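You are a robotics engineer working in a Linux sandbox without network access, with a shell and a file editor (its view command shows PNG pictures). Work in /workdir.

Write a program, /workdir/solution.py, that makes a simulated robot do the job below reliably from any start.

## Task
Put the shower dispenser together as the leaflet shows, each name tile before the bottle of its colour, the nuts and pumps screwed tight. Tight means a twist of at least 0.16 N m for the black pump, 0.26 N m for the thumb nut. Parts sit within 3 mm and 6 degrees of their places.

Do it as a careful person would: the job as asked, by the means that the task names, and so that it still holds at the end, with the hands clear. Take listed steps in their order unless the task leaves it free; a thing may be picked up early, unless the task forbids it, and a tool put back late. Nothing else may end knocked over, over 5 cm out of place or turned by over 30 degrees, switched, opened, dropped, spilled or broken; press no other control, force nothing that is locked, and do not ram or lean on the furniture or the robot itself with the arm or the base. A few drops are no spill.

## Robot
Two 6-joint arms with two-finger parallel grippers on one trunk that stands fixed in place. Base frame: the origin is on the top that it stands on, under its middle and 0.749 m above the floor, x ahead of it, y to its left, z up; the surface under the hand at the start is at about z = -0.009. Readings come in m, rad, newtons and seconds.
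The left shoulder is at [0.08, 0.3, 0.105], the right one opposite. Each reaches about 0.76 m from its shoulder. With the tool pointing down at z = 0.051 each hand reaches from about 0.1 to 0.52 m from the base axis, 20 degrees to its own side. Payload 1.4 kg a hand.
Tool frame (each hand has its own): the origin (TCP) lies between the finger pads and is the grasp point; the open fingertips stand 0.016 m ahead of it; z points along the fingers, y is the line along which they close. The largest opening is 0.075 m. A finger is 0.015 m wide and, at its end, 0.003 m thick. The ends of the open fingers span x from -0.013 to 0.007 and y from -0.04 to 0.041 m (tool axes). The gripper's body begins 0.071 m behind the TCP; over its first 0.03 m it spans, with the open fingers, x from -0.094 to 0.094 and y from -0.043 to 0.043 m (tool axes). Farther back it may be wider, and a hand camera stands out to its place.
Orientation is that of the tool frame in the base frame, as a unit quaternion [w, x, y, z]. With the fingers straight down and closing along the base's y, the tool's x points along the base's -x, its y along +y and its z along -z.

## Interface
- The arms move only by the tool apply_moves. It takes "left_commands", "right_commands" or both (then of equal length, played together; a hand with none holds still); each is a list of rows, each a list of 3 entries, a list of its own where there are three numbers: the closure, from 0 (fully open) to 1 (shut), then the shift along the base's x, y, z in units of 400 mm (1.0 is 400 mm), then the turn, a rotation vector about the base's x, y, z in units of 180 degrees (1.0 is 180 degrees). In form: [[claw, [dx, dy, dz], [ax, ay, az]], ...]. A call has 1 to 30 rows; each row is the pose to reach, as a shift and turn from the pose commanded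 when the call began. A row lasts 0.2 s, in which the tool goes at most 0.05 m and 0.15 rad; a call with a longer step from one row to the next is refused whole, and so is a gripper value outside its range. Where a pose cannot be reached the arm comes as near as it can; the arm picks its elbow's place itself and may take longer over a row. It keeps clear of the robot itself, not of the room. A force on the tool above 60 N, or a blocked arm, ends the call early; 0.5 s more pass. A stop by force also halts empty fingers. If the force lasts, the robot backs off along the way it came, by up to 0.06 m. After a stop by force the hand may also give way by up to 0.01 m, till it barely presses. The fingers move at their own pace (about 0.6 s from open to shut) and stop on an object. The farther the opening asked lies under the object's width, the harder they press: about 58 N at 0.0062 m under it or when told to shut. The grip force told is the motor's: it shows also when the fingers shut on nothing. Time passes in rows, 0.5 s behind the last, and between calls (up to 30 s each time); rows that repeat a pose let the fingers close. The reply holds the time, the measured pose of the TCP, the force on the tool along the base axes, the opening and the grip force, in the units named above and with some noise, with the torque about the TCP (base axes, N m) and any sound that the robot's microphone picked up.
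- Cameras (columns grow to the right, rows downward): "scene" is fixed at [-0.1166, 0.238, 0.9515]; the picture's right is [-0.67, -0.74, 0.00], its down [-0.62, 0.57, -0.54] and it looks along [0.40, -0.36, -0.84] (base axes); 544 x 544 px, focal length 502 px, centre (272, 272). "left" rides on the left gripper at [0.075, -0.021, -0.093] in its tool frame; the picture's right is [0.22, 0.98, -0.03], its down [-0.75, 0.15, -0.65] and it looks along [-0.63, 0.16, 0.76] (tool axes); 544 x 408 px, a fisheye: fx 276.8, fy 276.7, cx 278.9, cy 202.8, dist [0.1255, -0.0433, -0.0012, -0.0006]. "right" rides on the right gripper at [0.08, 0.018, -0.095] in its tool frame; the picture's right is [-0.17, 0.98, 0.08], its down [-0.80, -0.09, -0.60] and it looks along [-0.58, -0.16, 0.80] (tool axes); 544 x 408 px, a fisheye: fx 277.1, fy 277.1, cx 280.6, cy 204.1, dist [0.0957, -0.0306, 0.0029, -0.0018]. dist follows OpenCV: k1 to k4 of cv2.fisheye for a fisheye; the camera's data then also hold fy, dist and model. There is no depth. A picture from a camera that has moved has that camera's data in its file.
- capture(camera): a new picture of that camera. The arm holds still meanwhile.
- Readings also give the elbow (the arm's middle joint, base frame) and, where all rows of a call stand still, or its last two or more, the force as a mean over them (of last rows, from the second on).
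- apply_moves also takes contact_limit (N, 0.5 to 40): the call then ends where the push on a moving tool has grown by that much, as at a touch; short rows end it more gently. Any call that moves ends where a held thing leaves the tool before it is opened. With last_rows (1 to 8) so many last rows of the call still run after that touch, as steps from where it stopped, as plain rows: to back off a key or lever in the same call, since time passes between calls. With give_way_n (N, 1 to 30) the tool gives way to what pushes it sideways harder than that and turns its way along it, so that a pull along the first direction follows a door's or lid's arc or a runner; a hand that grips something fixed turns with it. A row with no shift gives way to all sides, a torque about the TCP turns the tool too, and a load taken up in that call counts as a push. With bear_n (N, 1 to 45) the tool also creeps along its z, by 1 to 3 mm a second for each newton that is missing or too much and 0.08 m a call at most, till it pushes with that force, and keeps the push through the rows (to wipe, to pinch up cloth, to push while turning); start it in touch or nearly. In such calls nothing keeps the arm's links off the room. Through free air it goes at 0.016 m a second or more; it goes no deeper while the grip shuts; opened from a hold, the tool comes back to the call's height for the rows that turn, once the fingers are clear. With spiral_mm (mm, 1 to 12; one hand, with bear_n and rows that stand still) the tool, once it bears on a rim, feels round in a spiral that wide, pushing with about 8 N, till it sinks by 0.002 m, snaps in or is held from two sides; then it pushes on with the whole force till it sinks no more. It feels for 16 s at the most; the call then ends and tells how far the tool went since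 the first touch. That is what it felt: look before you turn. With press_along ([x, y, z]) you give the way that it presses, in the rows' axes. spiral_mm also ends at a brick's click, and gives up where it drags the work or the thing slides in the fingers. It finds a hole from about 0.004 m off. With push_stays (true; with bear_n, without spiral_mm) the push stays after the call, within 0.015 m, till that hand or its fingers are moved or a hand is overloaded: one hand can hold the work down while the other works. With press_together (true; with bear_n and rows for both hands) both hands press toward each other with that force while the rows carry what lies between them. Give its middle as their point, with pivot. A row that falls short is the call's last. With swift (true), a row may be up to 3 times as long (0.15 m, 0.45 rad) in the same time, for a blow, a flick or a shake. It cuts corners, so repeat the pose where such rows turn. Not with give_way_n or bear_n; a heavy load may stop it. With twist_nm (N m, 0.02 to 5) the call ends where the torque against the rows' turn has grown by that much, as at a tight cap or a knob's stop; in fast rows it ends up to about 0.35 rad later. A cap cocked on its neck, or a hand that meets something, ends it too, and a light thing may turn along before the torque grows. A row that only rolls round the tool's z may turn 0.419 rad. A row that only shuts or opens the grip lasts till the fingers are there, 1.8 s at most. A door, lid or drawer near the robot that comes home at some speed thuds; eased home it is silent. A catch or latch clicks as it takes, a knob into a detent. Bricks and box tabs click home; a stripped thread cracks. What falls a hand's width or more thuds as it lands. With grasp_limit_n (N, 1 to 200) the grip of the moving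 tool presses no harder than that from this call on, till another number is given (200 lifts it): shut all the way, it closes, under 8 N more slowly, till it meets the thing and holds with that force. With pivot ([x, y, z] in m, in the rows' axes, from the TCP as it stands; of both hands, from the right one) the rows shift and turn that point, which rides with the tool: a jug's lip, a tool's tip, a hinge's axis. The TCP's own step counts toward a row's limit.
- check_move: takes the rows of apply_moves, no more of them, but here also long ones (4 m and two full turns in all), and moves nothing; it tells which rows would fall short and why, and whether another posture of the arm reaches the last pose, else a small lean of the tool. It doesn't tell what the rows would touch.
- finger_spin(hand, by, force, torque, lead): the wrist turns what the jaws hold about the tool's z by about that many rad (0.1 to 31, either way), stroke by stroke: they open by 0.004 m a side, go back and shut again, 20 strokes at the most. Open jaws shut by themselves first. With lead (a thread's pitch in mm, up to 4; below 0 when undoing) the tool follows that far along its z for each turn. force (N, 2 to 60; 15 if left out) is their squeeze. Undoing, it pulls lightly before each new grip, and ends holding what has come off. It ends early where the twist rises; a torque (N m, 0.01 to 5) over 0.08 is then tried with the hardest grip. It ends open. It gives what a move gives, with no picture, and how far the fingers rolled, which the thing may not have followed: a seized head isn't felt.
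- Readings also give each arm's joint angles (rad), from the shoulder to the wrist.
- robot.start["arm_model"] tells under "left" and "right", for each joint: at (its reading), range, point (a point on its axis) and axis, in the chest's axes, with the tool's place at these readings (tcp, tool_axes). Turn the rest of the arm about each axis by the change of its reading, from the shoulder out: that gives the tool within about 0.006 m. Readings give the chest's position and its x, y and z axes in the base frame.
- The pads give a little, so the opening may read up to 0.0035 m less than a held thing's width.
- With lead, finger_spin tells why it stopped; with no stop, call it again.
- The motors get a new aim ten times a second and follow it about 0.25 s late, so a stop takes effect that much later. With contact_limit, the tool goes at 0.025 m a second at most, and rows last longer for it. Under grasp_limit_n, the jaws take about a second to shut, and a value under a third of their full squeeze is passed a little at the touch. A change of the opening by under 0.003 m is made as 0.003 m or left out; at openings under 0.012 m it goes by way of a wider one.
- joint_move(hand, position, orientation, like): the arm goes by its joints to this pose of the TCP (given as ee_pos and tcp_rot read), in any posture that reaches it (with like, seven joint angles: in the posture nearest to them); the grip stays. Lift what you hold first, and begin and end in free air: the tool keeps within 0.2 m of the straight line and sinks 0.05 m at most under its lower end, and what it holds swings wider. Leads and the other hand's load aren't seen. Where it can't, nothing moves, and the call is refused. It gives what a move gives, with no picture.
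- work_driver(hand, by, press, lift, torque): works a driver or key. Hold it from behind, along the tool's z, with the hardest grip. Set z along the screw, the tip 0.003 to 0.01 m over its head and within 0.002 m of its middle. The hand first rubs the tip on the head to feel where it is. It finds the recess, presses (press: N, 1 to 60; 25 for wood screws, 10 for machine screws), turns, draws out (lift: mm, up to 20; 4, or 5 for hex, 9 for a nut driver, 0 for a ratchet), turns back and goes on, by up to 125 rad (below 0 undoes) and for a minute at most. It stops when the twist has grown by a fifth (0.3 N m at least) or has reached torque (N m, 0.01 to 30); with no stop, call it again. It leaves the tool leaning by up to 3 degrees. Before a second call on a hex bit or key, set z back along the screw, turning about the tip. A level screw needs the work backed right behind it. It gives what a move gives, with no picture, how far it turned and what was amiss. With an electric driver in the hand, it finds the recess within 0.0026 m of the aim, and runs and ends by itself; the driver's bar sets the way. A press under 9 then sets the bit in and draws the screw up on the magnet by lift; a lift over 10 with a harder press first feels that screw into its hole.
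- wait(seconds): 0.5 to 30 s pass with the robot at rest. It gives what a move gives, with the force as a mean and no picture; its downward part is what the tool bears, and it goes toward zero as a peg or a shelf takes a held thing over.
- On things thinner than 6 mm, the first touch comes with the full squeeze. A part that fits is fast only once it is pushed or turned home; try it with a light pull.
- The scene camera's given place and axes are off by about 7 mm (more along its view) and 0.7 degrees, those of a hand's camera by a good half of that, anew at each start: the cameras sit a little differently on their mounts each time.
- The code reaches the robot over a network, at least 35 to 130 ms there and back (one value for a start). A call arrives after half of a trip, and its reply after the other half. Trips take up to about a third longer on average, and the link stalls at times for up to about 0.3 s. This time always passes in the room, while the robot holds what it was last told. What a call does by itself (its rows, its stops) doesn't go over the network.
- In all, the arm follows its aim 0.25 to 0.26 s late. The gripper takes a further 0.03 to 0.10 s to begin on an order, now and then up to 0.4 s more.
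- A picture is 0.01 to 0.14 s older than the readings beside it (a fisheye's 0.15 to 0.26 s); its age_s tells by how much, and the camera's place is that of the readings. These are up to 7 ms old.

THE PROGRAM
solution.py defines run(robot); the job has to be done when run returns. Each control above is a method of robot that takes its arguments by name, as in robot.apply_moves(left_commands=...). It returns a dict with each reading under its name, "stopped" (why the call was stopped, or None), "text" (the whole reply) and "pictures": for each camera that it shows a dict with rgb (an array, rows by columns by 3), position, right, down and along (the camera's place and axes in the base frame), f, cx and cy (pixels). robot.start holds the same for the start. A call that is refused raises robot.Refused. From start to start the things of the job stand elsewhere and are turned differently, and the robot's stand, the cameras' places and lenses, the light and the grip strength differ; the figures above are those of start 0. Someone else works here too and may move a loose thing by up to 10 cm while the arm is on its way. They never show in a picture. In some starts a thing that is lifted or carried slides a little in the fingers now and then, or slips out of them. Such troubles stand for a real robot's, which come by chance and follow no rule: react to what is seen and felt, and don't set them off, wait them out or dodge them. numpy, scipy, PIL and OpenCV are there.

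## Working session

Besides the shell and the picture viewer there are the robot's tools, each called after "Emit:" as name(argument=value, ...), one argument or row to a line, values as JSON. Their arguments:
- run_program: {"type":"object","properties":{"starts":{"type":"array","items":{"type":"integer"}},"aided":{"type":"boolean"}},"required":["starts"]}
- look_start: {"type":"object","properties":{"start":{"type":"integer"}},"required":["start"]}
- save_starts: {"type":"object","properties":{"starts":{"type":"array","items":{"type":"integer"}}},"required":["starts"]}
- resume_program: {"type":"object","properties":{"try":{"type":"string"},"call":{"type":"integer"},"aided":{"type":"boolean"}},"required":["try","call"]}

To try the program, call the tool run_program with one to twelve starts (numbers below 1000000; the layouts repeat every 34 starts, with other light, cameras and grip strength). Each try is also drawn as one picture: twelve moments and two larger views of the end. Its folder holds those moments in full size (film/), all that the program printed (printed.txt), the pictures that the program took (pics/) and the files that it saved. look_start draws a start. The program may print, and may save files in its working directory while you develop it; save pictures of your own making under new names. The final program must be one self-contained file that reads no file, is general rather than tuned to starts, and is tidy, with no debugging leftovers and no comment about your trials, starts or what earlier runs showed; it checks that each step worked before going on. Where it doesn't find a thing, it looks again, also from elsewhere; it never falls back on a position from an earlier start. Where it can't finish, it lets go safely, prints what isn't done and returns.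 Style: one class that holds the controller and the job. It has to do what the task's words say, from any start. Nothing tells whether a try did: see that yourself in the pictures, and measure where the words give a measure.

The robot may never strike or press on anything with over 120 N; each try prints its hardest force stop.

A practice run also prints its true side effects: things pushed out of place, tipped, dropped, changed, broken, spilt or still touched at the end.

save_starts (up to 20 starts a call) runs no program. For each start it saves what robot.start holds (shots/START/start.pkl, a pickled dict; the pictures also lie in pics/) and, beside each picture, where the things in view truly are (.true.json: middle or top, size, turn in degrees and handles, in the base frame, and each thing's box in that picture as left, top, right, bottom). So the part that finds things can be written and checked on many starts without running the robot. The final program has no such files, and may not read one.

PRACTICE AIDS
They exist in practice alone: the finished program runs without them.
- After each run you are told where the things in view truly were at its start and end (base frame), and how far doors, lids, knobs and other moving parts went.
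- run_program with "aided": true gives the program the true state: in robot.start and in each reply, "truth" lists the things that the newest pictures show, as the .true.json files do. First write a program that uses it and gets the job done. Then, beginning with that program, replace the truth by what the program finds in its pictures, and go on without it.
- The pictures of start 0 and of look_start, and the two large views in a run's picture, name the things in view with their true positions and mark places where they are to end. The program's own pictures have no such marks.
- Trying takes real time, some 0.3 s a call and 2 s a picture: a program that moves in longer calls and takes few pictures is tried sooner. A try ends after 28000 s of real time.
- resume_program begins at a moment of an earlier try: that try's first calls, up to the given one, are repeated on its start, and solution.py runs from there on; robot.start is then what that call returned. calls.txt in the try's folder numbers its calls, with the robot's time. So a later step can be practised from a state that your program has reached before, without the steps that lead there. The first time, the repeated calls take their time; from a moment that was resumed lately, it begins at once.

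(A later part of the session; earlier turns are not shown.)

```bash
cd /workdir && cat src/00_geometry.py src/10_arm.py src/20_shapes.py src/25_parts.py
```

```text
"""Assemble the shower dispenser with two soft arms and their hand cameras.

The arms first look over the table and calibrate their joints and cameras on its
pattern. Parts are found and followed by fitting their outlines to the pictures.
Each part is then taken, carried and fitted in the order of the leaflet: bottles,
locking bar, thumb nuts, pumps, name tiles.

Poses are 4 x 4 matrices in the base frame, with z counted from the table's top;
units are m, rad, N and s.
"""
import functools
import itertools
import math
from types import SimpleNamespace as Record

import cv2
import numpy as np
from scipy.sparse.csgraph import dijkstra
from scipy.spatial.transform import Rotation

X, Y, Z = np.eye(3)
DEG = np.pi / 180


# ---------------------------------------------------------------- geometry

def length(v):
    return np.sqrt(np.sum(np.square(v), axis=-1))


def unit(v):
    return v / (length(v)[..., None] + 1e-12)


def dot(a, b):
    return np.sum(a * b, axis=-1)


def shift(x=0.0, y=0.0, z=0.0):
    """Translation; the arguments may be arrays."""
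    offset = np.stack(np.broadcast_arrays(x, y, z), -1)
    pose = np.tile(np.eye(4), offset.shape[:-1] + (1, 1))
    pose[..., :3, 3] = offset
    return pose


def turn(axis, angle):
    """Rotation about the axis "x", "y" or "z"; the angle may be an array."""
    i, j = {"x": (1, 2), "y": (2, 0), "z": (0, 1)}[axis]
    pose = np.tile(np.eye(4), np.shape(angle) + (1, 1))
    pose[..., i, i] = pose[..., j, j] = np.cos(angle)
    pose[..., j, i] = np.sin(angle)
    pose[..., i, j] = -np.sin(angle)
    return pose


def invert(pose):
    return np.linalg.inv(pose)


def apply(pose, points):
    """Points (n x 3) carried by one pose or by a stack of poses."""
    return points @ pose[..., :3, :3].swapaxes(-1, -2) + pose[..., None, :3, 3]


def nudge(pose, step):
    """The pose shifted by step[:3] and turned about its origin by step[3:]."""
    result = pose.copy()
    result[:3, 3] += step[:3]
    result[:3, :3] = Rotation.from_rotvec(step[3:]).as_matrix() @ pose[:3, :3]
    return result


def gap(start, end):
    """The step for nudge that leads from one pose to another."""
    spin = Rotation.from_matrix(end[:3, :3] @ start[:3, :3].T).as_rotvec()
    return np.r_[end[:3, 3] - start[:3, 3], spin]


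def between(start, end, step):
    """Poses on the straight way from start (left out) to end, step (m) or 5 * step (rad) apart at most."""
    whole = gap(start, end)
    count = int(max(length(whole[:3]), length(whole[3:]) / 5) / step) + 1
    return np.array([nudge(start, whole * (n + 1) / count) for n in range(count)])


def yaw_of(pose):
    return np.arctan2(pose[1, 0], pose[0, 0])


def grid(*axes):
    """Every combination of the given values, one flat array for each axis."""
    return [a.ravel() for a in np.meshgrid(*axes, indexing="ij")]


def shortest_way(roads, is_open):
    """The nodes on the shortest way from node 0 to node 1 by open roads, given their lengths; None if none is found."""
    is_open = functools.cache(lambda a, b, test=is_open: test([a, b]))
    for _ in range(150):
        onward = dijkstra(roads, indices=1, return_predecessors=True)[1]
        way = [0, onward[0]]
        while way[-1] > 1:
            way.append(onward[way[-1]])
        if way[-1] != 1:
            break
        blocked = [(a, b) for a, b in zip(way, way[1:]) if not is_open(a, b)]
        if not blocked:
            return way
        for a, b in blocked:
            roads[a, b] = roads[b, a] = 0
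    return None
# ---------------------------------------------------------------- the arms
# Joint angles q: swing, shoulder, elbow, wrist pitch, wrist yaw, roll.
# side is 1 for the left arm and -1 for the right one.

UPPER_ARM, FOREARM, WRIST, ELBOW_BEND = 0.264, 0.2522, 0.074, 0.2402
TCP_FROM_WRIST = np.array([0.044, 0.0, 0.1663])
JOINT_LOW = np.array([-2.58, -1.53, 0.3, -1.535, -1.5, -2.055])
JOINT_HIGH = np.array([2.58, 2.05, 3.05, 1.535, 1.5, 2.055])
FULL_OPENING = 0.075
# How far a joint's command must lead it to overcome its friction.
DEAD_BAND = np.array([0.55, 1.2, 1.25, 1.4, 1.0, 0.95]) * DEG
# Expected value and spread of what is calibrated: six joint offsets, four flexes under weight and
# three plays; the camera's shift and turn on its mount; the shift and turn of the arm's base.
JOINT_TRIMS, CAMERA_TRIMS, BASE_TRIMS = np.s_[:13], np.s_[13:19], np.s_[19:]
TRIM_MEAN = np.r_[np.zeros(6), np.array([0.035, 0.03, 0.19, 0.18, 0.09, 0.05, 0.18]) * DEG,
                  np.zeros(6), 0, 0, 0.005, 0, -DEG, 0]
TRIM_SPREAD = np.r_[np.array([0.4, 0.5, 1, 1.7, 1.5, 2.5, 0.015, 0.02, 0.05, 0.07, 0.04, 0.06, 0.1]) * DEG,
                    0.005, 0.003, 0.005, np.full(3, 0.25 * DEG), 0.01, 0.004, 0.006, np.array([0.2, 0.4, 0.1]) * DEG]


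def linkage(base, q):
    """A point on each joint's axis, these axes, and the tool's pose."""
    swing, shoulder, elbow, pitch, yaw, roll = np.moveaxis(np.asarray(q, float), -1, 0)
    plane = base @ turn("z", swing)
    out, across, up, origin = np.moveaxis(plane[..., :3, :], -1, 0)
    points = [origin, origin + 0.02 * out]
    for size, angle in ((UPPER_ARM, shoulder), (FOREARM, shoulder + elbow - ELBOW_BEND),
                        (WRIST, shoulder + elbow + pitch)):
        points.append(points[-1] + size * (np.sin(angle)[..., None] * out + np.cos(angle)[..., None] * up))
    wrist = plane @ turn("y", shoulder + elbow + pitch)
    tool = wrist @ turn("x", yaw) @ turn("z", roll)
    tool[..., :3, 3] = points[-1] + tool[..., :3, :3] @ TCP_FROM_WRIST
    axes = [up, across, across, across, wrist[..., :3, 0], tool[..., :3, 2]]
    return np.stack(points + points[-1:], -2), np.stack(axes, -2), tool


def tool_pose(base, q):
    return linkage(base, q)[2]


def joint_angles(base, tool):
    """Inverse kinematics, elbow up; NaN where the pose is too far away."""
    tool = invert(base) @ tool
    wrist = tool[..., :3, 3] - tool[..., :3, :3] @ TCP_FROM_WRIST
    swing = np.arctan2(wrist[..., 1], wrist[..., 0])
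    local = turn("z", -swing) @ tool
    slope = np.arctan2(local[..., 0, 2], local[..., 2, 2]) % (2 * np.pi)
    out = length(wrist[..., :2]) - 0.02 - WRIST * np.sin(slope)
    up = wrist[..., 2] - WRIST * np.cos(slope)
    cosine = (out ** 2 + up ** 2 - UPPER_ARM ** 2 - FOREARM ** 2) / (2 * UPPER_ARM * FOREARM)
    bend = np.arccos(np.where(np.abs(cosine) <= 1, cosine, np.nan))
    shoulder = np.arctan2(out, up) - np.arctan2(FOREARM * np.sin(bend), UPPER_ARM + FOREARM * cosine)
    return np.stack([swing, shoulder, bend + ELBOW_BEND, slope - shoulder - bend - ELBOW_BEND,
                     -np.arcsin(np.clip(local[..., 1, 2], -1, 1)),
                     np.arctan2(local[..., 1, 0], local[..., 1, 1])], -1)


def jacobian(base, q, point):
    """Shift (rows 0-2) and turn (rows 3-5) of a point of the hand for each joint."""
    points, axes, _ = linkage(base, q)
    return np.r_[np.cross(axes, point - points).T, axes.T]


def error_terms(q, heading):
    """Matrix from the joint trims to the true joint angles less the readings."""
    points, axes, tool = linkage(shift(), q)
    masses = np.array([1.47, 0.98, 0.47, 0.4, 0.7])
    centres = np.array([points[1:3].mean(0), points[2:4].mean(0), points[4], points[4] + 0.036 * tool[:3, 2],
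                        points[4] + tool[:3, :3] @ [0.005, 0, 0.07]])
    levers = dot(np.cross(axes, Z), centres[:, None] - points)
    load = 9.81 * masses @ np.tril(levers, 1)
    play = np.diag([-heading, 0, 0, np.tanh(load[3] / 0.1), np.tanh(load[4] / 0.1), 0])
    return np.c_[np.eye(6), np.diag(load)[:, 1:5], play[:, [0, 3, 4]]]


def finger_balls(opening):
    """Balls (x, y, z, radius) that fill the two fingers, in the tool frame."""
    rows = ((0.014, 0.002, (-0.008, -0.002, 0.004)), (0.007, 0.0025, (-0.013, -0.005, 0.003)),
            (-0.002, 0.0035, (-0.02, -0.009, 0.002)), (-0.012, 0.0045, (-0.028, -0.014, 0.001)),
            (-0.024, 0.007, (-0.037, -0.019, -0.001)), (-0.038, 0.01, (-0.048, -0.026, -0.003)),
            (-0.056, 0.014, (-0.07, -0.05, -0.028, -0.006)), (-0.068, 0.009, (-0.092,)))
    return np.array([(x, sign * (opening / 2 + radius), z, radius)
                     for sign in (1, -1) for z, radius, places in rows for x in places])


def hand_balls(side, opening):
    """Balls that fill the fingers, the gripper's body and its camera."""
    plate = [(x, y, -0.084, 0.014) for x in (-0.083, -0.058, -0.033, -0.008) for y in (-0.03, 0, 0.03)]
    motor = [(-0.044, 0, z, 0.033) for z in (-0.11, -0.14, -0.175)]
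    stalk = [(x, -0.2 * x * side, -0.122, 0.012) for x in (0, 0.025, 0.05)]
    return np.r_[finger_balls(opening), plate, motor, stalk, [(0.087, -0.017 * side, -0.108, 0.024)]]


def link_balls(points, axes):
    """Balls that fill the arm from the shoulder to the wrist, in the base frame."""
    shoulder, elbow, knuckle, wrist = (points[..., i, :] for i in range(1, 5))
    crown = elbow + 0.06 * unit(np.cross(knuckle - elbow, axes[..., 1, :]))
    centres = ([shoulder + k * (elbow - shoulder) for k in (0.3, 0.53, 0.76, 1)]
               + [crown + k * (knuckle - crown) for k in (0.15, 0.36, 0.57, 0.78, 1)]
               + [wrist + 0.07 * unit(np.cross(wrist - knuckle, axes[..., 1, :]))])
    centres = np.stack(centres, -2)
    radii = np.array([0.042, 0.042, 0.042, 0.055, 0.055, 0.04, 0.04, 0.04, 0.045, 0.042])
    return np.concatenate([centres, np.broadcast_to(radii[:, None], centres.shape[:-1] + (1,))], -1)


def subdivide(path, step):
    """The joint path, less its start, in steps of at most step (m) and 3 * step (rad) of the tool."""
    steps = []
    for start, end in zip(path, path[1:]):
        poses = tool_pose(shift(), np.linspace(start, end, 9))
        change = np.diff(poses, axis=0)
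        fastest = max(length(change[:, :3, 3]).max(), length(length(change[:, :3, :3])).max() / 18 ** 0.5)
        steps.extend(np.linspace(start, end, int(8.2 * fastest / step) + 2)[1:])
    return np.array(steps)
# ---------------------------------------------------------------- shapes
# A piece is a pair (solids, edges).
# A solid is a row: centre, half sizes, 1 for a cylinder along z or 0 for a box.
# An edge sample is a row: point, tangent (anticlockwise round its face), normal of
# its face, normal of the face beyond, rounding radius, and the colour weights by
# which the inside stands out from the outside (zero if that isn't known).

ANY, DARK, LIGHT, YELLOW = (0, 0, 0), (-0.58, -0.58, -0.58), (0.58, 0.58, 0.58), (0.7, 0.35, -1.05)


def edge_rows(points, tangent, face, beyond, rounding, contrast):
    columns = [np.broadcast_to(c, points.shape) for c in (points, tangent, face, beyond)]
    return np.c_[np.hstack(columns), np.full(len(points), rounding), np.broadcast_to(contrast, points.shape)]


def line(start, end, face, beyond, step, rounding=0.0, contrast=ANY):
    start, end = np.asarray(start, float), np.asarray(end, float)
    count = max(1, round(length(end - start) / step))
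    points = start + (np.arange(count)[:, None] + 0.5) / count * (end - start)
    return edge_rows(points, unit(end - start), face, beyond, rounding, contrast)


def rim(centre, radius, facing=1, contrast=DARK, flat=True, count=16):
    """A circle that faces up or down: a hole in a face (flat) or a cylinder's end."""
    radial = turn("z", np.arange(count) * 2 * np.pi / count)[:, :3, 0]
    points, face, tangent = centre + radius * radial, facing * Z, np.cross(facing * Z, radial)
    edges = edge_rows(points, tangent, face, face if flat else radial, 0, contrast)
    if not flat:
        edges = np.r_[edges, edge_rows(points, -tangent, radial, face, 0, contrast)]
    return np.zeros((0, 7)), edges


def recess(centre, size_x, size_y, step, contrast=DARK):
    """The rim of a rectangular recess in a face that looks up."""
    corners = centre + np.array([(1, 1, 0), (-1, 1, 0), (-1, -1, 0), (1, -1, 0)]) * [size_x / 2, size_y / 2, 0]
    return np.zeros((0, 7)), np.vstack([line(corners[i - 1], corners[i], Z, Z, step, 0, contrast) for i in range(4)])


def box(centre, size, step, rounding=0.0, contrast=ANY):
    half = np.array(size) / 2
    edges = []
    for face, beyond in itertools.permutations([X, Y, Z, -X, -Y, -Z], 2):
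        along = np.cross(face, beyond) * (half - rounding)
        if along.any():
            middle = centre + (face + beyond) * (half - rounding)
            edges.append(line(middle - along, middle + along, face, beyond, step, rounding, contrast))
    return np.array([[*centre, *half, 0]]), np.vstack(edges)


def cylinder(x, y, bottom, top, radius, step, contrast=ANY, ends=(1, -1), count=16):
    low, high = np.array([x, y, bottom]), np.array([x, y, top])
    edges = [line(a, b, 0 * Z, 0 * Z, step, radius, contrast) for a, b in ((low, high), (high, low))]
    edges += [rim(high if end > 0 else low, radius, end, contrast, False, count)[1] for end in ends]
    return np.array([[*(low + high) / 2, radius, radius, (top - bottom) / 2, 1]]), np.vstack(edges)


def make_shape(pieces, scale=1.0):
    solids, edges = (np.vstack(rows) for rows in zip(*pieces))
    solids[:, :6] *= scale
    edges[:, [0, 1, 2, 12]] *= scale
    low, high = (solids[:, :3] - solids[:, 3:6]).min(0), (solids[:, :3] + solids[:, 3:6]).max(0)
    return Record(solids=solids, edges=edges, low=low, high=high, centre=(low + high) / 2,
                  radius=length(high - low) / 2)


def centre_of(thing):
    return thing.pose[:3, :3] @ thing.shape.centre + thing.pose[:3, 3]


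def corners_of(thing):
    """The eight corners of each of the thing's solids."""
    signs = np.array(grid(*[(-1, 1)] * 3)).T
    return apply(thing.pose, thing.shape.solids[:, None, :3] + signs * thing.shape.solids[:, None, 3:6])


def distance_to(shape, points):
    """Signed distance of points (in the shape's frame) from the shape."""
    nearest = np.full(len(points), np.inf)
    for solid in shape.solids:
        outside = np.abs(points - solid[:3]) - solid[3:6]
        if solid[6]:
            outside = np.c_[length(points[:, :2] - solid[:2]) - solid[3], outside[:, 2]]
        nearest = np.minimum(nearest, length(np.maximum(outside, 0)) + np.minimum(outside.max(1), 0))
    return nearest


def clearance(balls, thing):
    """For each row of balls (x, y, z, radius), its distance from the thing, if that is under 0.04."""
    shape, distance = thing.shape, np.full(balls.shape[:2], 0.04)
    local = (balls[..., :3] - thing.pose[:3, 3]) @ thing.pose[:3, :3]
    outside = np.abs(local - shape.centre) - (shape.high - shape.centre)
    near = np.maximum(np.maximum(outside[..., 0], outside[..., 1]), outside[..., 2]) < balls[..., 3] + 0.04
    if near.any():
        distance[near] = distance_to(shape, local[near]) - balls[near, 3]
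    return distance.min(1)


def hidden_by(shape, pose, eye, points, margin):
    """Which points the shape, grown by the margin, hides from the eye."""
    origin = (eye - pose[:3, 3]) @ pose[:3, :3] - shape.solids[:, :3]
    ray = ((points - eye) @ pose[:3, :3] + 1e-9)[:, None]
    half = np.maximum(shape.solids[:, 3:6] + margin, 1e-4)
    middle, spread = -origin / ray, np.abs(half / ray)
    enter, leave = (middle - spread).max(-1), (middle + spread).min(-1)
    square = dot(ray[..., :2], ray[..., :2])
    middle = -dot(ray[..., :2], origin[:, :2]) / square
    spread = middle ** 2 - (dot(origin[:, :2], origin[:, :2]) - half[:, 0] ** 2) / square
    spread = np.where(shape.solids[:, 6] > 0, np.sqrt(np.maximum(spread, 0)), np.inf)
    enter, leave = np.maximum(enter, middle - spread), np.minimum(leave, middle + spread)
    return ((enter < leave) & (leave > 0) & ((leave if margin > 0 else enter) < 1)).any(1)
# ---------------------------------------------------------------- the dispenser
# Nominal sizes; one common scale is measured on the stand. The stand's x runs from
# left to right, its y from the name tiles to the bottles. A part's origin is the
# middle of its underside (for a pump, of its collar's).

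PITCH, ROW_Y, SLOT_Y, POST_X = 0.075, 0.016, -0.04, 0.13
FLOOR_Z, PLATE_Z, POST_Z, STUD_Z = 0.008, 0.028, 0.114, 0.13
BODY_Z, NECK_Z, BAR_Z, NUT_Z, COLLAR_Z, TUBE_Z, TILE_Z = 0.105, 0.132, 0.006, 0.015, 0.019, -0.085, 0.034
TABLE_SIZE, LEAFLET_SIZE, LEAFLET_SLOPE = (1.3, 0.85), (0.42, 0.3), 60 * DEG
PLACES = (-PITCH, 0, PITCH)
# The range of turns in which a thing's front faces the robot.
FACING = (-165 * DEG, -15 * DEG)
# Where step 2 shows the three bottles, in parts of the leaflet's half width and of its height.
LEAFLET_BOTTLES = np.array([(-0.32, 0.685, 0), (-0.228, 0.675, 0), (-0.135, 0.665, 0)])
# For each kind of thing: how many there are, and what share of its outline must be seen.
STOCK = {"stand": (1, 0.55), "pump holder": (1, 0.2), "tile holder": (1, 0.35), "bar": (1, 0.56),
         "bottle": (3, 0.42), "tile": (3, 0.35), "pump": (3, 0.38), "nut": (2, 0.33)}


def pieces_of(kind):
    if kind == "stand":
        pieces = [box((0, 0, PLATE_Z / 2), (0.3, 0.11, PLATE_Z), 0.009)]
        for x in PLACES:
            pieces += [recess((x, ROW_Y, PLATE_Z), 0.0497, 0.0497, 0.0085),
                       recess((x, SLOT_Y, PLATE_Z), 0.0475, 0.0074, 0.008)]
        for x in (-POST_X, POST_X):
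            pieces += [cylinder(x, ROW_Y, PLATE_Z, POST_Z, 0.007, 0.01, ends=()),
                       cylinder(x, ROW_Y, POST_Z, STUD_Z, 0.003, 0.005, ends=())]
        return pieces
    if kind == "bottle":
        return [box((0, 0, BODY_Z / 2), (0.0475, 0.0475, BODY_Z), 0.0062, 0.0035),
                cylinder(0, 0, BODY_Z, NECK_Z, 0.0108, 0.0052, ends=()), rim(NECK_Z * Z, 0.0075)]
    if kind == "bar":
        return ([box((0, 0, BAR_Z / 2), (0.29, 0.038, BAR_Z), 0.009)]
                + [rim((x, 0, BAR_Z), 0.0123, contrast=ANY) for x in PLACES]
                + [rim((x, 0, BAR_Z), 0.0036, count=8) for x in (-POST_X, POST_X)])
    if kind == "nut":
        return [cylinder(0, 0, 0, NUT_Z, 0.013, 0.005, YELLOW, count=24), rim(NUT_Z * Z, 0.003, count=8)]
    if kind == "pump":
        return [cylinder(0, 0, 0, COLLAR_Z, 0.0155, 0.004, DARK), cylinder(0, 0, 0.033, 0.046, 0.01, 0.004, DARK),
                cylinder(0, 0, COLLAR_Z, 0.033, 0.0045, 0.014, ends=()),
                cylinder(0, 0, TUBE_Z, 0, 0.0022, 0.005, LIGHT, (-1,), 6),
                box((0.019, 0, 0.04), (0.022, 0.007, 0.007), 0.005, 0.002, DARK)]
    if kind == "tile":
        return [box((0, 0, TILE_Z / 2), (0.046, 0.006, TILE_Z), 0.003)]
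    if kind == "tile holder":
        return [box((0, 0, 0.008), (0.22, 0.05, 0.016), 0.008, contrast=YELLOW)]
    if kind == "pump holder":
        return [box(centre, size, 0.01, contrast=YELLOW) for centre, size in (
            ((0, 0, 0.004), (0.21, 0.08, 0.008)), ((0, 0, 0.095), (0.21, 0.05, 0.01)),
            ((-0.1, 0, 0.05), (0.01, 0.05, 0.1)), ((0.1, 0, 0.05), (0.01, 0.05, 0.1)))]
    if kind == "bar rest":
        return [box((x, 0, 0.006), (0.02, 0.05, 0.012), 1) for x in (-0.09, 0.09)]
    if kind == "table":
        return [(box((0, 0, -0.02), TABLE_SIZE + (0.04,), 1)[0], recess(0 * Z, *TABLE_SIZE, 0.02, ANY)[1])]
    if kind == "walls":
        return [box(centre, (2, 2, 2), 9) for centre in ((-1.8, 0, 0), (1.75, 0, 0), (0, 1.42, 0))]
    behind = box((0, LEAFLET_SIZE[1] / 2, -0.05), LEAFLET_SIZE + (0.1,), 1)[0]
    return [(behind, recess((0, LEAFLET_SIZE[1] / 2, 0), *LEAFLET_SIZE, 0.01, LIGHT)[1])]


def rests_of(kind, scale):
    """The ways in which a thing may lie on the table, the usual one first."""
    return {
        "bottle": [shift(), shift(z=0.024 * scale) @ turn("y", 90 * DEG)],
        "bar": [shift(z=0.012 * scale), shift()],
        "nut": [shift(), shift(z=0.013 * scale) @ turn("y", 90 * DEG)],
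        "pump": [shift(z=0.018 * scale) @ turn("y", -98 * DEG)],
        "tile": [shift(z=0.003 * scale) @ turn("x", 90 * DEG), shift()],
        "pump holder": [shift(), shift(z=0.105 * scale) @ turn("y", 90 * DEG)],
    }.get(kind, [shift()])


def make_thing(kind, pose, scale=1.0, pieces=None):
    return Record(kind=kind, pose=pose, shape=make_shape(pieces or pieces_of(kind), scale), seat=None)


def robot_fixtures(arms):
    """The scene camera's pole and the arms' feet."""
    ends = [cylinder(x, 0, bottom, top, radius, 1) for x, bottom, top, radius in (
        (0, 0, 0.065, 0.058), (0, 0, 0.12, 0.044), (-0.155, 0.52, 1, 0.07))]
    foot = [box((0, 0, -0.1), (0.08, 0.204, 0.03), 1), cylinder(0, 0, -0.1, 0.03, 0.05, 1)]
    return [make_thing("robot", shift(), pieces=ends),
            make_thing("robot", shift(z=0.105) @ turn("y", -0.346), pieces=[cylinder(0, 0, 0, 0.46, 0.027, 1)]),
            *(make_thing("robot", arm.base, pieces=foot) for arm in arms)]
```

```bash
cd /workdir && cat src/30_vision.py src/35_calibration.py src/40_finding.py
```

```text
# ---------------------------------------------------------------- pictures

def make_view(picture):
    """A picture with its lens and its camera's pose as the robot reads it."""
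    pose = shift(*picture["position"])
    left, _, right = np.linalg.svd(np.c_[picture["right"], picture["down"], picture["along"]])
    pose[:3, :3] = left @ right
    return Record(rgb=cv2.GaussianBlur(np.asarray(picture["rgb"], np.uint8), (0, 0), 0.6), pose=pose,
                  focal=np.array([picture["f"], picture["fy"]]),
                  centre=np.array([picture["cx"], picture["cy"]]), bend=np.r_[picture["dist"][::-1], 1])


def project(view, points):
    local = (points - view.pose[:3, 3]) @ view.pose[:3, :3]
    aside = length(local[..., :2]) + 1e-12
    angle = np.arctan2(aside, local[..., 2])
    radius = angle * np.polyval(view.bend, np.minimum(angle ** 2, 2))
    return local[..., :2] * (radius / aside)[..., None] * view.focal + view.centre


def sample(image, pixels, mode=cv2.INTER_LINEAR):
    """The image at an array of pixel positions; zero outside it."""
    if not pixels.size:
        return np.zeros(pixels.shape[:-1] + image.shape[2:], image.dtype)
    values = cv2.remap(image, pixels.astype(np.float32).reshape(len(pixels), -1, 2), None, mode)
    return values.reshape(pixels.shape[:-1] + image.shape[2:])


def free_mask(view):
    """Non-zero where the picture shows neither the hand nor its own border."""
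    mask = np.zeros(view.rgb.shape[:2], np.uint8)
    mask[3:-3, 3:-3] = 1
    rows, columns = np.indices(mask.shape)
    mask[np.hypot(columns - view.centre[0], rows - view.centre[1]) > 1.1 * view.focal[0]] = 0
    tool, opening = view.pose @ invert(view.arm.camera), view.opening
    sections = ((0.016, -0.006, 0.003), (-0.012, -0.03, 0.008), (-0.06, -0.075, 0.028), (-0.08, -0.075, 0.028))
    hulls = [[(x, sign * (opening / 2 + y), z) for z, back, thick in pair for x in (back, 0.0055) for y in (0, thick)]
             for sign in (1, -1) for pair in zip(sections, sections[1:])]
    hulls.append(list(itertools.product((-0.1, 0.005), (-0.06, 0, 0.06), (-0.06, -0.2))))
    for hull in hulls:
        outline = cv2.convexHull(project(view, apply(tool, np.array(hull))).round().astype(np.int32))
        cv2.fillConvexPoly(mask, outline, 0)
    return cv2.erode(mask, np.ones((5, 5), np.uint8))


def in_sight(view, points, blockers=()):
    """Which points the view shows, given things that may hide them."""
    seen = sample(view.free, project(view, points), cv2.INTER_NEAREST) > 0
    if seen.any() and len(blockers):
        eye, middle = view.pose[:3, 3], points[seen].mean(0)
        centres = np.array([centre_of(thing) for thing in blockers]) - eye
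        along = np.clip(centres @ unit(middle - eye), 0, length(middle - eye))
        aside = length(centres - along[:, None] * unit(middle - eye)) - length(points[seen] - middle).max()
        for thing, distance in zip(blockers, aside):
            if distance < thing.shape.radius:
                seen[seen] = ~hidden_by(thing.shape, thing.pose, eye, points[seen], 0.001)
    return seen


def outline(view, shape, pose, blockers=()):
    """The shape's visible edge points, their outward normals in the picture and their contrasts."""
    eye = (view.pose[:3, 3] - pose[:3, 3]) @ pose[:3, :3]
    points, tangent, face, beyond, rounding, contrast = np.split(shape.edges, [3, 6, 9, 12, 13], 1)
    toward = unit(eye - points)
    outward = np.cross(tangent, toward)
    crease = (dot(beyond, toward) > 0) & (dot(beyond, face) < 0.5)
    seen = (dot(face, toward) >= 0) & (length(outward) > 0.3) & ~(crease & (rounding[:, 0] > 0))
    seen &= ~(crease & ((dot(beyond, toward) > dot(face, toward)) | contrast.any(1)))
    outward = unit(outward)
    local = points + rounding * outward
    world = apply(pose, local)
    seen[seen] = in_sight(view, world[seen], blockers)
    seen[seen] = ~hidden_by(shape, pose, view.pose[:3, 3], world[seen], -0.0018)
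    pixels = project(view, world[seen])
    along = unit(project(view, apply(pose, local[seen] + 1e-4 * tangent[seen])) - pixels)
    return Record(view=view, points=local[seen], pixels=pixels, along=along,
                  normals=along[:, ::-1] * [-1, 1], contrast=contrast[seen], index=np.flatnonzero(seen))


def edge_strength(trace, offsets):
    """For each edge point, how much the picture looks like that edge at offsets along its normal."""
    steps = np.r_[offsets[0] - 1, offsets[0] - 0.5, offsets, offsets[-1] + 0.5, offsets[-1] + 1]
    pixels = trace.pixels[:, None] + steps[:, None] * trace.normals[:, None]
    lanes = np.array([sample(trace.view.rgb, pixels + k * trace.along[:, None]) for k in (-1.5, 0, 1.5)], np.float32)
    lanes /= lanes.mean((0, 2), keepdims=True) + 20
    profile = lanes.mean(0)
    across = profile[:, :-4] - profile[:, 4:]
    lengthwise = length(lanes[0] - lanes[2])[:, 2:-2] / 1.5
    strength = np.where(trace.contrast.any(1)[:, None], dot(across, trace.contrast[:, None]), length(across))
    free = sample(trace.view.free, pixels[:, 2:-2], cv2.INTER_NEAREST)
    return np.maximum(strength - lengthwise, 0) * free


def edge_candidates(trace, reach, keep=3):
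    """Offsets (px) and weights of the best few edges near each edge point."""
    offsets = np.arange(-np.ceil(reach), np.ceil(reach) + 0.1, 0.5)
    strength = edge_strength(trace, offsets)
    before, at, after = strength[:, :-2], strength[:, 1:-1], strength[:, 2:]
    peaks = np.where((at > before) & (at >= after) & (np.minimum(before, after) > 0), at, 0)
    places = offsets[1:-1] + 0.25 * (after - before) / np.maximum(2 * at - before - after, 1e-6) * (peaks > 0)
    best = np.argsort(-peaks, 1)[:, :keep]
    peaks = np.take_along_axis(peaks, best, 1)
    weights = peaks ** 2 / (peaks ** 2 + 0.06 ** 2) * np.sqrt(peaks / (peaks[:, :1] + 1e-9))
    return np.take_along_axis(places, best, 1), weights


def agreement(trace):
    """For each edge point, from 0 to 1, how well an edge in the picture bears it out."""
    places, weights = edge_candidates(trace, 3)
    return (weights * np.exp(-(places / 1.3) ** 2)).max(1)


def fit_outline(views, shape, pose, spread, reaches, blockers=(), growth=0.0):
    """Move the shape until its outline lies on edges of the pictures.

    spread (6 x n) spans the likely steps from the given pose, and growth is the likely
    change in size; reaches (m) says how far to look for edges in each round. Gives the
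    pose, the factor in size, the number of edge points in sight and the share found.
    """
    spread = np.block([[spread, np.zeros((6, 1))], [np.zeros(spread.shape[1]), growth]])
    moved = np.zeros(spread.shape[1])
    start, pieces = pose, [(shape.solids, shape.edges)]
    for reach in reaches:
        traces = [t for t in (outline(v, shape, pose, blockers) for v in views) if len(t.points) > 3]
        if not traces:
            break
        for trace in traces:
            world = apply(pose, trace.points)
            span = max(2.0, reach * trace.view.focal[0] / length(world - trace.view.pose[:3, 3]).mean())
            trace.places, trace.weights = edge_candidates(trace, span)
            slope = dot(project(trace.view, world + 1e-4 * np.eye(3)[:, None]) - trace.pixels, trace.normals).T / 1e-4
            lever = world - pose[:3, 3]
            trace.slope = np.c_[slope, np.cross(lever, slope), dot(lever, slope)] @ spread
            trace.span = np.full((len(world), 1), span)
        slope, places, weights, span = (np.vstack([getattr(t, name) for t in traces])
                                        for name in ("slope", "places", "weights", "span"))
        step = np.zeros_like(moved)
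        for share in (0.7, 0.5, 0.35, 0.25, 0.25):
            width = np.maximum(share * span, 0.7)
            pull = weights * np.exp(-0.5 * ((places - (slope @ step)[:, None]) / width) ** 2)
            pull /= (pull.sum(1, keepdims=True) + 0.3) * width ** 2
            step = np.linalg.solve(slope.T @ (slope * pull.sum(1)[:, None]) + np.eye(len(step)),
                                   slope.T @ dot(pull, places) - moved)
        moved += step
        pose, shape = nudge(start, spread[:6] @ moved), make_shape(pieces, 1 + spread[6] @ moved)
    found = np.concatenate([agreement(outline(v, shape, pose, blockers)) for v in views] + [[]])
    return Record(pose=pose, factor=1 + spread[6] @ moved, count=len(found), share=found.sum() / (len(found) + 5))
# ---------------------------------------------------------------- calibration

CELL = 0.002
MAP_X, MAP_Y = np.arange(-0.2, 0.8, CELL), np.arange(-0.92, 0.92, CELL)


def map_pixels(view, height):
    """Where each cell of the table map, raised to the given height, lies in the picture."""
    x, y = np.meshgrid(MAP_X[::4] + 1.5 * CELL, MAP_Y[::4] + 1.5 * CELL, indexing="ij")
    points = np.stack([x, y, np.full_like(x, height)], -1)
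    ray = view.pose[:3, 3] - points
    layers = np.dstack([project(view, points), length(ray) / ray[..., 2]]).astype(np.float32)
    layers = cv2.resize(layers, (len(MAP_Y), len(MAP_X)))
    pixels = np.ascontiguousarray(layers[..., :2])
    return pixels, sample(view.free, pixels, cv2.INTER_NEAREST) * (layers[..., 2] < 2.2)


def table_pattern(view):
    """The faint pattern of the table as seen from above, and where a whole patch of it shows."""
    pixels, seen = map_pixels(view, 0)
    grey = sample(np.log(cv2.cvtColor(view.rgb, cv2.COLOR_RGB2GRAY).astype(np.float32) + 8), pixels)
    detail = cv2.GaussianBlur(grey, (0, 0), 0.7) - cv2.GaussianBlur(grey, (0, 0), 3)
    usable = cv2.erode(seen * (np.abs(detail) < 0.11), np.ones((27, 27), np.uint8))
    return np.clip(128 + 1000 * detail, 0, 255).astype(np.uint8), usable[::12, ::12].copy()


def patch_offset(patch, window):
    """How far from the window's middle the patch fits, or None if that isn't clear."""
    scores = cv2.matchTemplate(window, patch, cv2.TM_CCOEFF_NORMED)
    _, best, _, (column, row) = cv2.minMaxLoc(scores)
    near = scores[row - 1:row + 2, column - 1:column + 2]
    if best < 0.7 or near.shape != (3, 3):
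        return None
    mixed = (near[0, 2] + near[2, 0] - near[0, 0] - near[2, 2]) / 4
    sharpness = np.array([[3 * best - near[:, 1].sum(), mixed], [mixed, 3 * best - near[1].sum()]])
    if np.linalg.eigvalsh(sharpness)[0] < 0.04:
        return None
    fine = np.linalg.solve(sharpness, [near[2, 1] - near[0, 1], near[1, 2] - near[1, 0]]) / 2
    return fine + [row, column] - len(scores) // 2


def match_table(views, reach):
    """Rows of two view numbers and the rays by which both see one spot of the table."""
    patterns, usable = zip(*(table_pattern(view) for view in views))
    usable = np.array(usable)
    eyes = np.array([view.pose[:3, 3] for view in views])
    matches = []
    for i, j in np.argwhere(usable[:, 4:-4, 4:-4].sum(0) > 1) + 4:
        spot = np.array([MAP_X[12 * i], MAP_Y[12 * j], 0])
        first, *others = sorted(np.flatnonzero(usable[:, i, j]), key=lambda n: length(eyes[n] - spot))
        patch, window = (np.s_[12 * i - r:12 * i + r + 1, 12 * j - r:12 * j + r + 1] for r in (12, 12 + reach))
        for other in others:
            offset = patch_offset(patterns[first][patch], patterns[other][window])
            if offset is not None:
                matches.append(np.r_[first, other, unit(spot - eyes[first]) @ views[first].pose[:3, :3],
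                                     unit(spot + np.r_[CELL * offset, 0] - eyes[other]) @ views[other].pose[:3, :3]])
    return np.array(matches).reshape(-1, 8)


def match_equations(poses, matches, tolerance):
    """Normal equations of the matches for a shift and turn of each camera."""
    first, second = matches[:, :2].T.astype(int)
    ray, seen = (np.einsum("nij,nj->ni", poses[n, :3, :3], r)
                 for n, r in ((first, matches[:, 2:5]), (second, matches[:, 5:])))
    ray /= ray[:, 2:]
    lever = -ray * poses[first, 2, 3:]
    baseline = poses[first, :3, 3] - poses[second, :3, 3]
    aside = unit(np.cross(seen, baseline))
    axes = np.stack([aside, np.cross(seen, aside)], 1)
    expected = unit(baseline + lever)[:, None]
    miss = dot(axes, expected)
    by_spot = (axes - miss[..., None] * expected) / length(baseline + lever)[:, None, None]
    by_eye = by_spot - dot(by_spot, ray[:, None])[..., None] * Z
    rows = np.concatenate([by_eye, np.cross(lever[:, None], by_eye), -by_spot, np.cross(axes, seen[:, None]),
                           miss[..., None]], -1)
    rows *= (1 / tolerance / (2 + np.cumsum(miss ** 2, 1) / tolerance ** 2))[..., None]
    size = 6 * len(poses) + 1
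    index = np.c_[6 * first[:, None] + np.arange(6), 6 * second[:, None] + np.arange(6), np.full(len(first), size - 1)]
    normal = np.bincount((index[:, :, None] * size + index[:, None]).ravel(),
                         (rows.swapaxes(1, 2) @ rows).ravel(), size ** 2).reshape(size, size)
    return normal[:-1, :-1], normal[:-1, -1]


def set_trim(arm, trim):
    arm.trim = trim
    arm.base = nudge(arm.stated_base, trim[BASE_TRIMS])
    arm.camera = nudge(arm.stated_camera, trim[CAMERA_TRIMS])


def read_joints(reply, name, base):
    """The joint angles that belong to the tool's pose as it is read, which is finer than their own reading."""
    pose = shift(*reply[name + "_ee_pos"])
    pose[:3, :3] = Rotation.from_quat(np.roll(reply[name + "_tcp_rot"], -1)).as_matrix()
    return joint_angles(base, pose)


def make_arm(start, name, side):
    base = shift(0.06, 0.3 * side, 0.105)
    reading = read_joints(start, name, base)
    arm = Record(name=name, side=side, stated_base=base, reading=reading, command=reading, heading=0.0, closure=0.0,
                 stated_camera=invert(tool_pose(base, reading)) @ make_view(start["pictures"][name]).pose,
                 part=None, grasp=None)
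    set_trim(arm, TRIM_MEAN)
    return arm


def calibrate(arms, views, reaches):
    """Set the arms' trims and the views' poses so that all views agree on the table's pattern."""
    count = 6 * len(views)
    mean = np.r_[np.zeros(count), TRIM_MEAN, TRIM_MEAN]
    spread = np.r_[np.full(count, 0.07 * DEG), TRIM_SPREAD, TRIM_SPREAD]
    trims = dict(zip((arm.name for arm in arms), np.arange(count, len(mean)).reshape(2, -1)))
    state = np.r_[mean[:count], arms[0].trim, arms[1].trim]
    for reach in reaches:
        matches = match_table(views, reach)
        for tolerance in np.geomspace(0.002 * reach, 0.001 + 0.0001 * reach, 6 + reach // 5):
            effect = np.zeros((count, len(state)))
            for arm in arms:
                set_trim(arm, state[trims[arm.name]])
            for n, view in enumerate(views):
                arm, own = view.arm, np.s_[6 * n:6 * n + 6]
                q = view.reading + view.terms @ arm.trim[JOINT_TRIMS] + state[own]
                tool = tool_pose(arm.base, q)
                view.pose = tool @ arm.camera
                by_base = np.eye(6)
                by_base[:3, 3:] = np.cross(view.pose[:3, 3] - arm.base[:3, 3], np.eye(3))
                effect[own, own] = jacobian(arm.base, q, view.pose[:3, 3])
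                effect[own, trims[arm.name]] = np.c_[effect[own, own] @ view.terms,
                                                     np.kron(np.eye(2), tool[:3, :3]), by_base]
            normal, slope = match_equations(np.array([view.pose for view in views]), matches, tolerance)
            state = state - np.linalg.solve(effect.T @ normal @ effect + np.diag(spread ** -2),
                                            effect.T @ slope + (state - mean) / spread ** 2)
        for view in views:
            view.free = free_mask(view)
    return len(matches)
# ---------------------------------------------------------------- finding things

def flat(across, turning, up=0.0005, tipping=0.0):
    """Spread of a pose for fit_outline."""
    return np.diag([across, across, up, tipping, tipping, turning])


def paint(mask, points, value):
    """Fill the points' hull in a mask of the table map."""
    cells = (points[:, 1::-1] - [MAP_Y[0], MAP_X[0]]) / CELL
    cv2.fillConvexPoly(mask, cv2.convexHull(cells.astype(np.int32)), value)


def bare_area(table, things):
    """A mask of the map: the table less what stands on it."""
    area = np.full((len(MAP_X), len(MAP_Y)), table is None, np.uint8)
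    if table:
        paint(area, corners_of(table)[0], 1)
    for corners in itertools.chain(*map(corners_of, things)):
        if corners[:, 2].min() < 0.02 and corners[:, 2].max() > 0.0135:
            paint(area, corners, 0)
    return cv2.erode(area, np.ones((5, 5), np.uint8))


def mosaic_slopes(views, height, blockers):
    """Colour gradients along x and y of all views laid over each other at the given height."""
    total = np.zeros((len(MAP_X), len(MAP_Y), 3), np.float32)
    count = np.zeros(total.shape[:2], np.float32)
    solids = [corners for thing in blockers for corners in corners_of(thing) if corners[:, 2].max() > height + 0.02]
    for view in views:
        pixels, seen = map_pixels(view, height)
        eye = view.pose[:3, 3]
        for corners in solids:
            drop = np.clip(eye[2] - corners[:, 2:], 0.05, eye[2] - height)
            paint(seen, eye + (corners - eye) * (eye[2] - height) / drop, 0)
        detail = np.log(view.rgb + np.float32(15))
        detail -= cv2.blur(detail, (31, 31))
        cv2.accumulate(sample(detail, pixels), total, seen)
        count += seen
    total /= count[..., None] + 1
    return [cv2.Sobel(total, -1, dx, 1 - dx, scale=0.25) for dx in (0, 1)]


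def plan_view(shape, rest):
    """Height of the resting shape's main outline from above, and its points, directions and contrasts."""
    above = Record(pose=shift(0.01, 0.02, 20) @ turn("x", np.pi), focal=1, centre=1, bend=[1], free=np.ones((3, 3)))
    trace = outline(above, shape, rest)
    points = apply(rest, trace.points)
    level = np.abs(points[:, 2] - points[:, 2:]) < 0.009
    chosen = np.flatnonzero(level[level.sum(1).argmax()])
    chosen = chosen[np.linspace(0, len(chosen) - 1, min(len(chosen), 60)).astype(int)]
    directions = np.arctan2(-trace.normals[chosen, 1], trace.normals[chosen, 0])
    return points[chosen, 2].mean(), points[chosen], directions, trace.contrast[chosen]


def likely_poses(views, shape, rest, yaws, area, blockers, count):
    """The poses on the table, within the area (a mask of the map), that fit the pictures best."""
    height, points, directions, contrasts = plan_view(shape, rest)
    along_x, along_y = mosaic_slopes(views, height, blockers)
    rows, columns = np.nonzero(area)
    top, bottom, left, right = rows.min(), rows.max() + 1, columns.min(), columns.max() + 1
    pad = int(length(points).max() / CELL) + 2

    @functools.cache
    def response(sector, contrast):
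        cosine, sine = math.cos(sector * np.pi / 8), math.sin(sector * np.pi / 8)
        across, along = cosine * along_x + sine * along_y, cosine * along_y - sine * along_x
        if any(contrast):
            across, along = (cv2.transform(slope, -np.array([contrast])) for slope in (across, along))
        else:
            across, along = (np.sqrt(cv2.transform(slope ** 2, np.ones((1, 3)))) for slope in (across, along))
        strength = cv2.dilate(np.maximum(across - np.abs(along), 0), None) ** 2
        return np.pad((255 * strength / (strength + 0.07 ** 2)).astype(np.uint8), pad)

    best = np.zeros((bottom - top, right - left), np.float32)
    best_yaw = np.zeros_like(best)
    sides = (directions * 2 / np.pi).round().astype(int) % 4
    for yaw in np.arange(*yaws, 2.5 / pad):
        cells = (apply(turn("z", yaw), points)[:, :2] / CELL).round().astype(int) + pad
        sectors = ((directions + yaw) * 8 / np.pi).round() % np.where(contrasts.any(1), 16, 8)
        sums = [np.full(best.shape, 1 + 40 * n, np.uint16) for n in np.bincount(sides)]
        for (i, j), side, sector, contrast in zip(cells, sides, sectors, contrasts):
            sums[side] += response(sector, tuple(contrast))[top + i:bottom + i, left + j:right + j]
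        score = np.prod(sums, 0, np.float32)
        best_yaw[score > best] = yaw
        np.maximum(best, score, out=best)
    best *= area[top:bottom, left:right]
    poses = []
    for _ in range(count):
        j, i = cv2.minMaxLoc(best)[3]
        poses.append(shift(MAP_X[top + i], MAP_Y[left + j]) @ turn("z", float(best_yaw[i, j])) @ rest)
        cv2.circle(best, (j, i), 10, 0, -1)
    return poses


def best_views(views, thing, blockers, count=7):
    """The views that show most of the thing from nearby."""
    points = apply(thing.pose, thing.shape.edges[::9, :3])
    worth = [in_sight(v, points, blockers).mean() / length(v.pose[:3, 3] - centre_of(thing)) for v in views]
    return [views[n] for n in np.argsort(worth)[::-1][:count] if worth[n]]


def fit_leaflet(views, table, blockers):
    """The best fit of the leaflet, which stands in the far half of the table."""
    guesses = [make_thing("leaflet", table.pose @ shift(x, y, 0.007) @ turn("x", LEAFLET_SLOPE))
               for x, y in zip(*grid(np.linspace(-0.18, 0.18, 7), (0.1, 0.15, 0.2, 0.25)))]
    return max((fit_outline(best_views(views, guess, blockers), guess.shape, guess.pose, flat(0.04, 0.15, 0.002, 0.005),
                            (0.06, 0.04, 0.03, 0.02, 0.01, 0.006), blockers, 0.05) for guess in guesses),
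               key=lambda fit: fit.share)


def best_roll(views, thing, blockers):
    """The thing's pose, turned about its own axis to where it fits the views best."""
    poses = thing.pose @ turn("z", np.arange(0, 360, 12) * DEG)
    return max(poses, key=lambda pose: sum((agreement(outline(v, thing.shape, pose, blockers)) - 0.25).sum()
                                           for v in views))


def redness_at(views, points, blockers):
    """A number that is high for orange, near zero for cream and low for teal."""
    seen = np.vstack([sample(v.rgb, project(v, points))[in_sight(v, points, blockers)] for v in views]) + 3.0
    return np.median(np.log(seen[:, 0] / seen[:, 1])) if len(seen) else 0.0


def redness_of(views, thing, blockers):
    points = thing.shape.centre + np.array([(-0.4, 0, 0.2), (0, 0, 0.25), (0.4, 0, 0.2)]) * thing.shape.high
    return redness_at(views, apply(thing.pose, points), blockers)


def colour_order(views, leaflet, blockers):
    """For teal, cream and orange, the place (0 to 2 from the left) that step 2 of the leaflet gives it."""
    spots = apply(leaflet.pose, LEAFLET_BOTTLES * leaflet.shape.high)
    return np.argsort([redness_at(views, spot[None], blockers) for spot in spots])
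```

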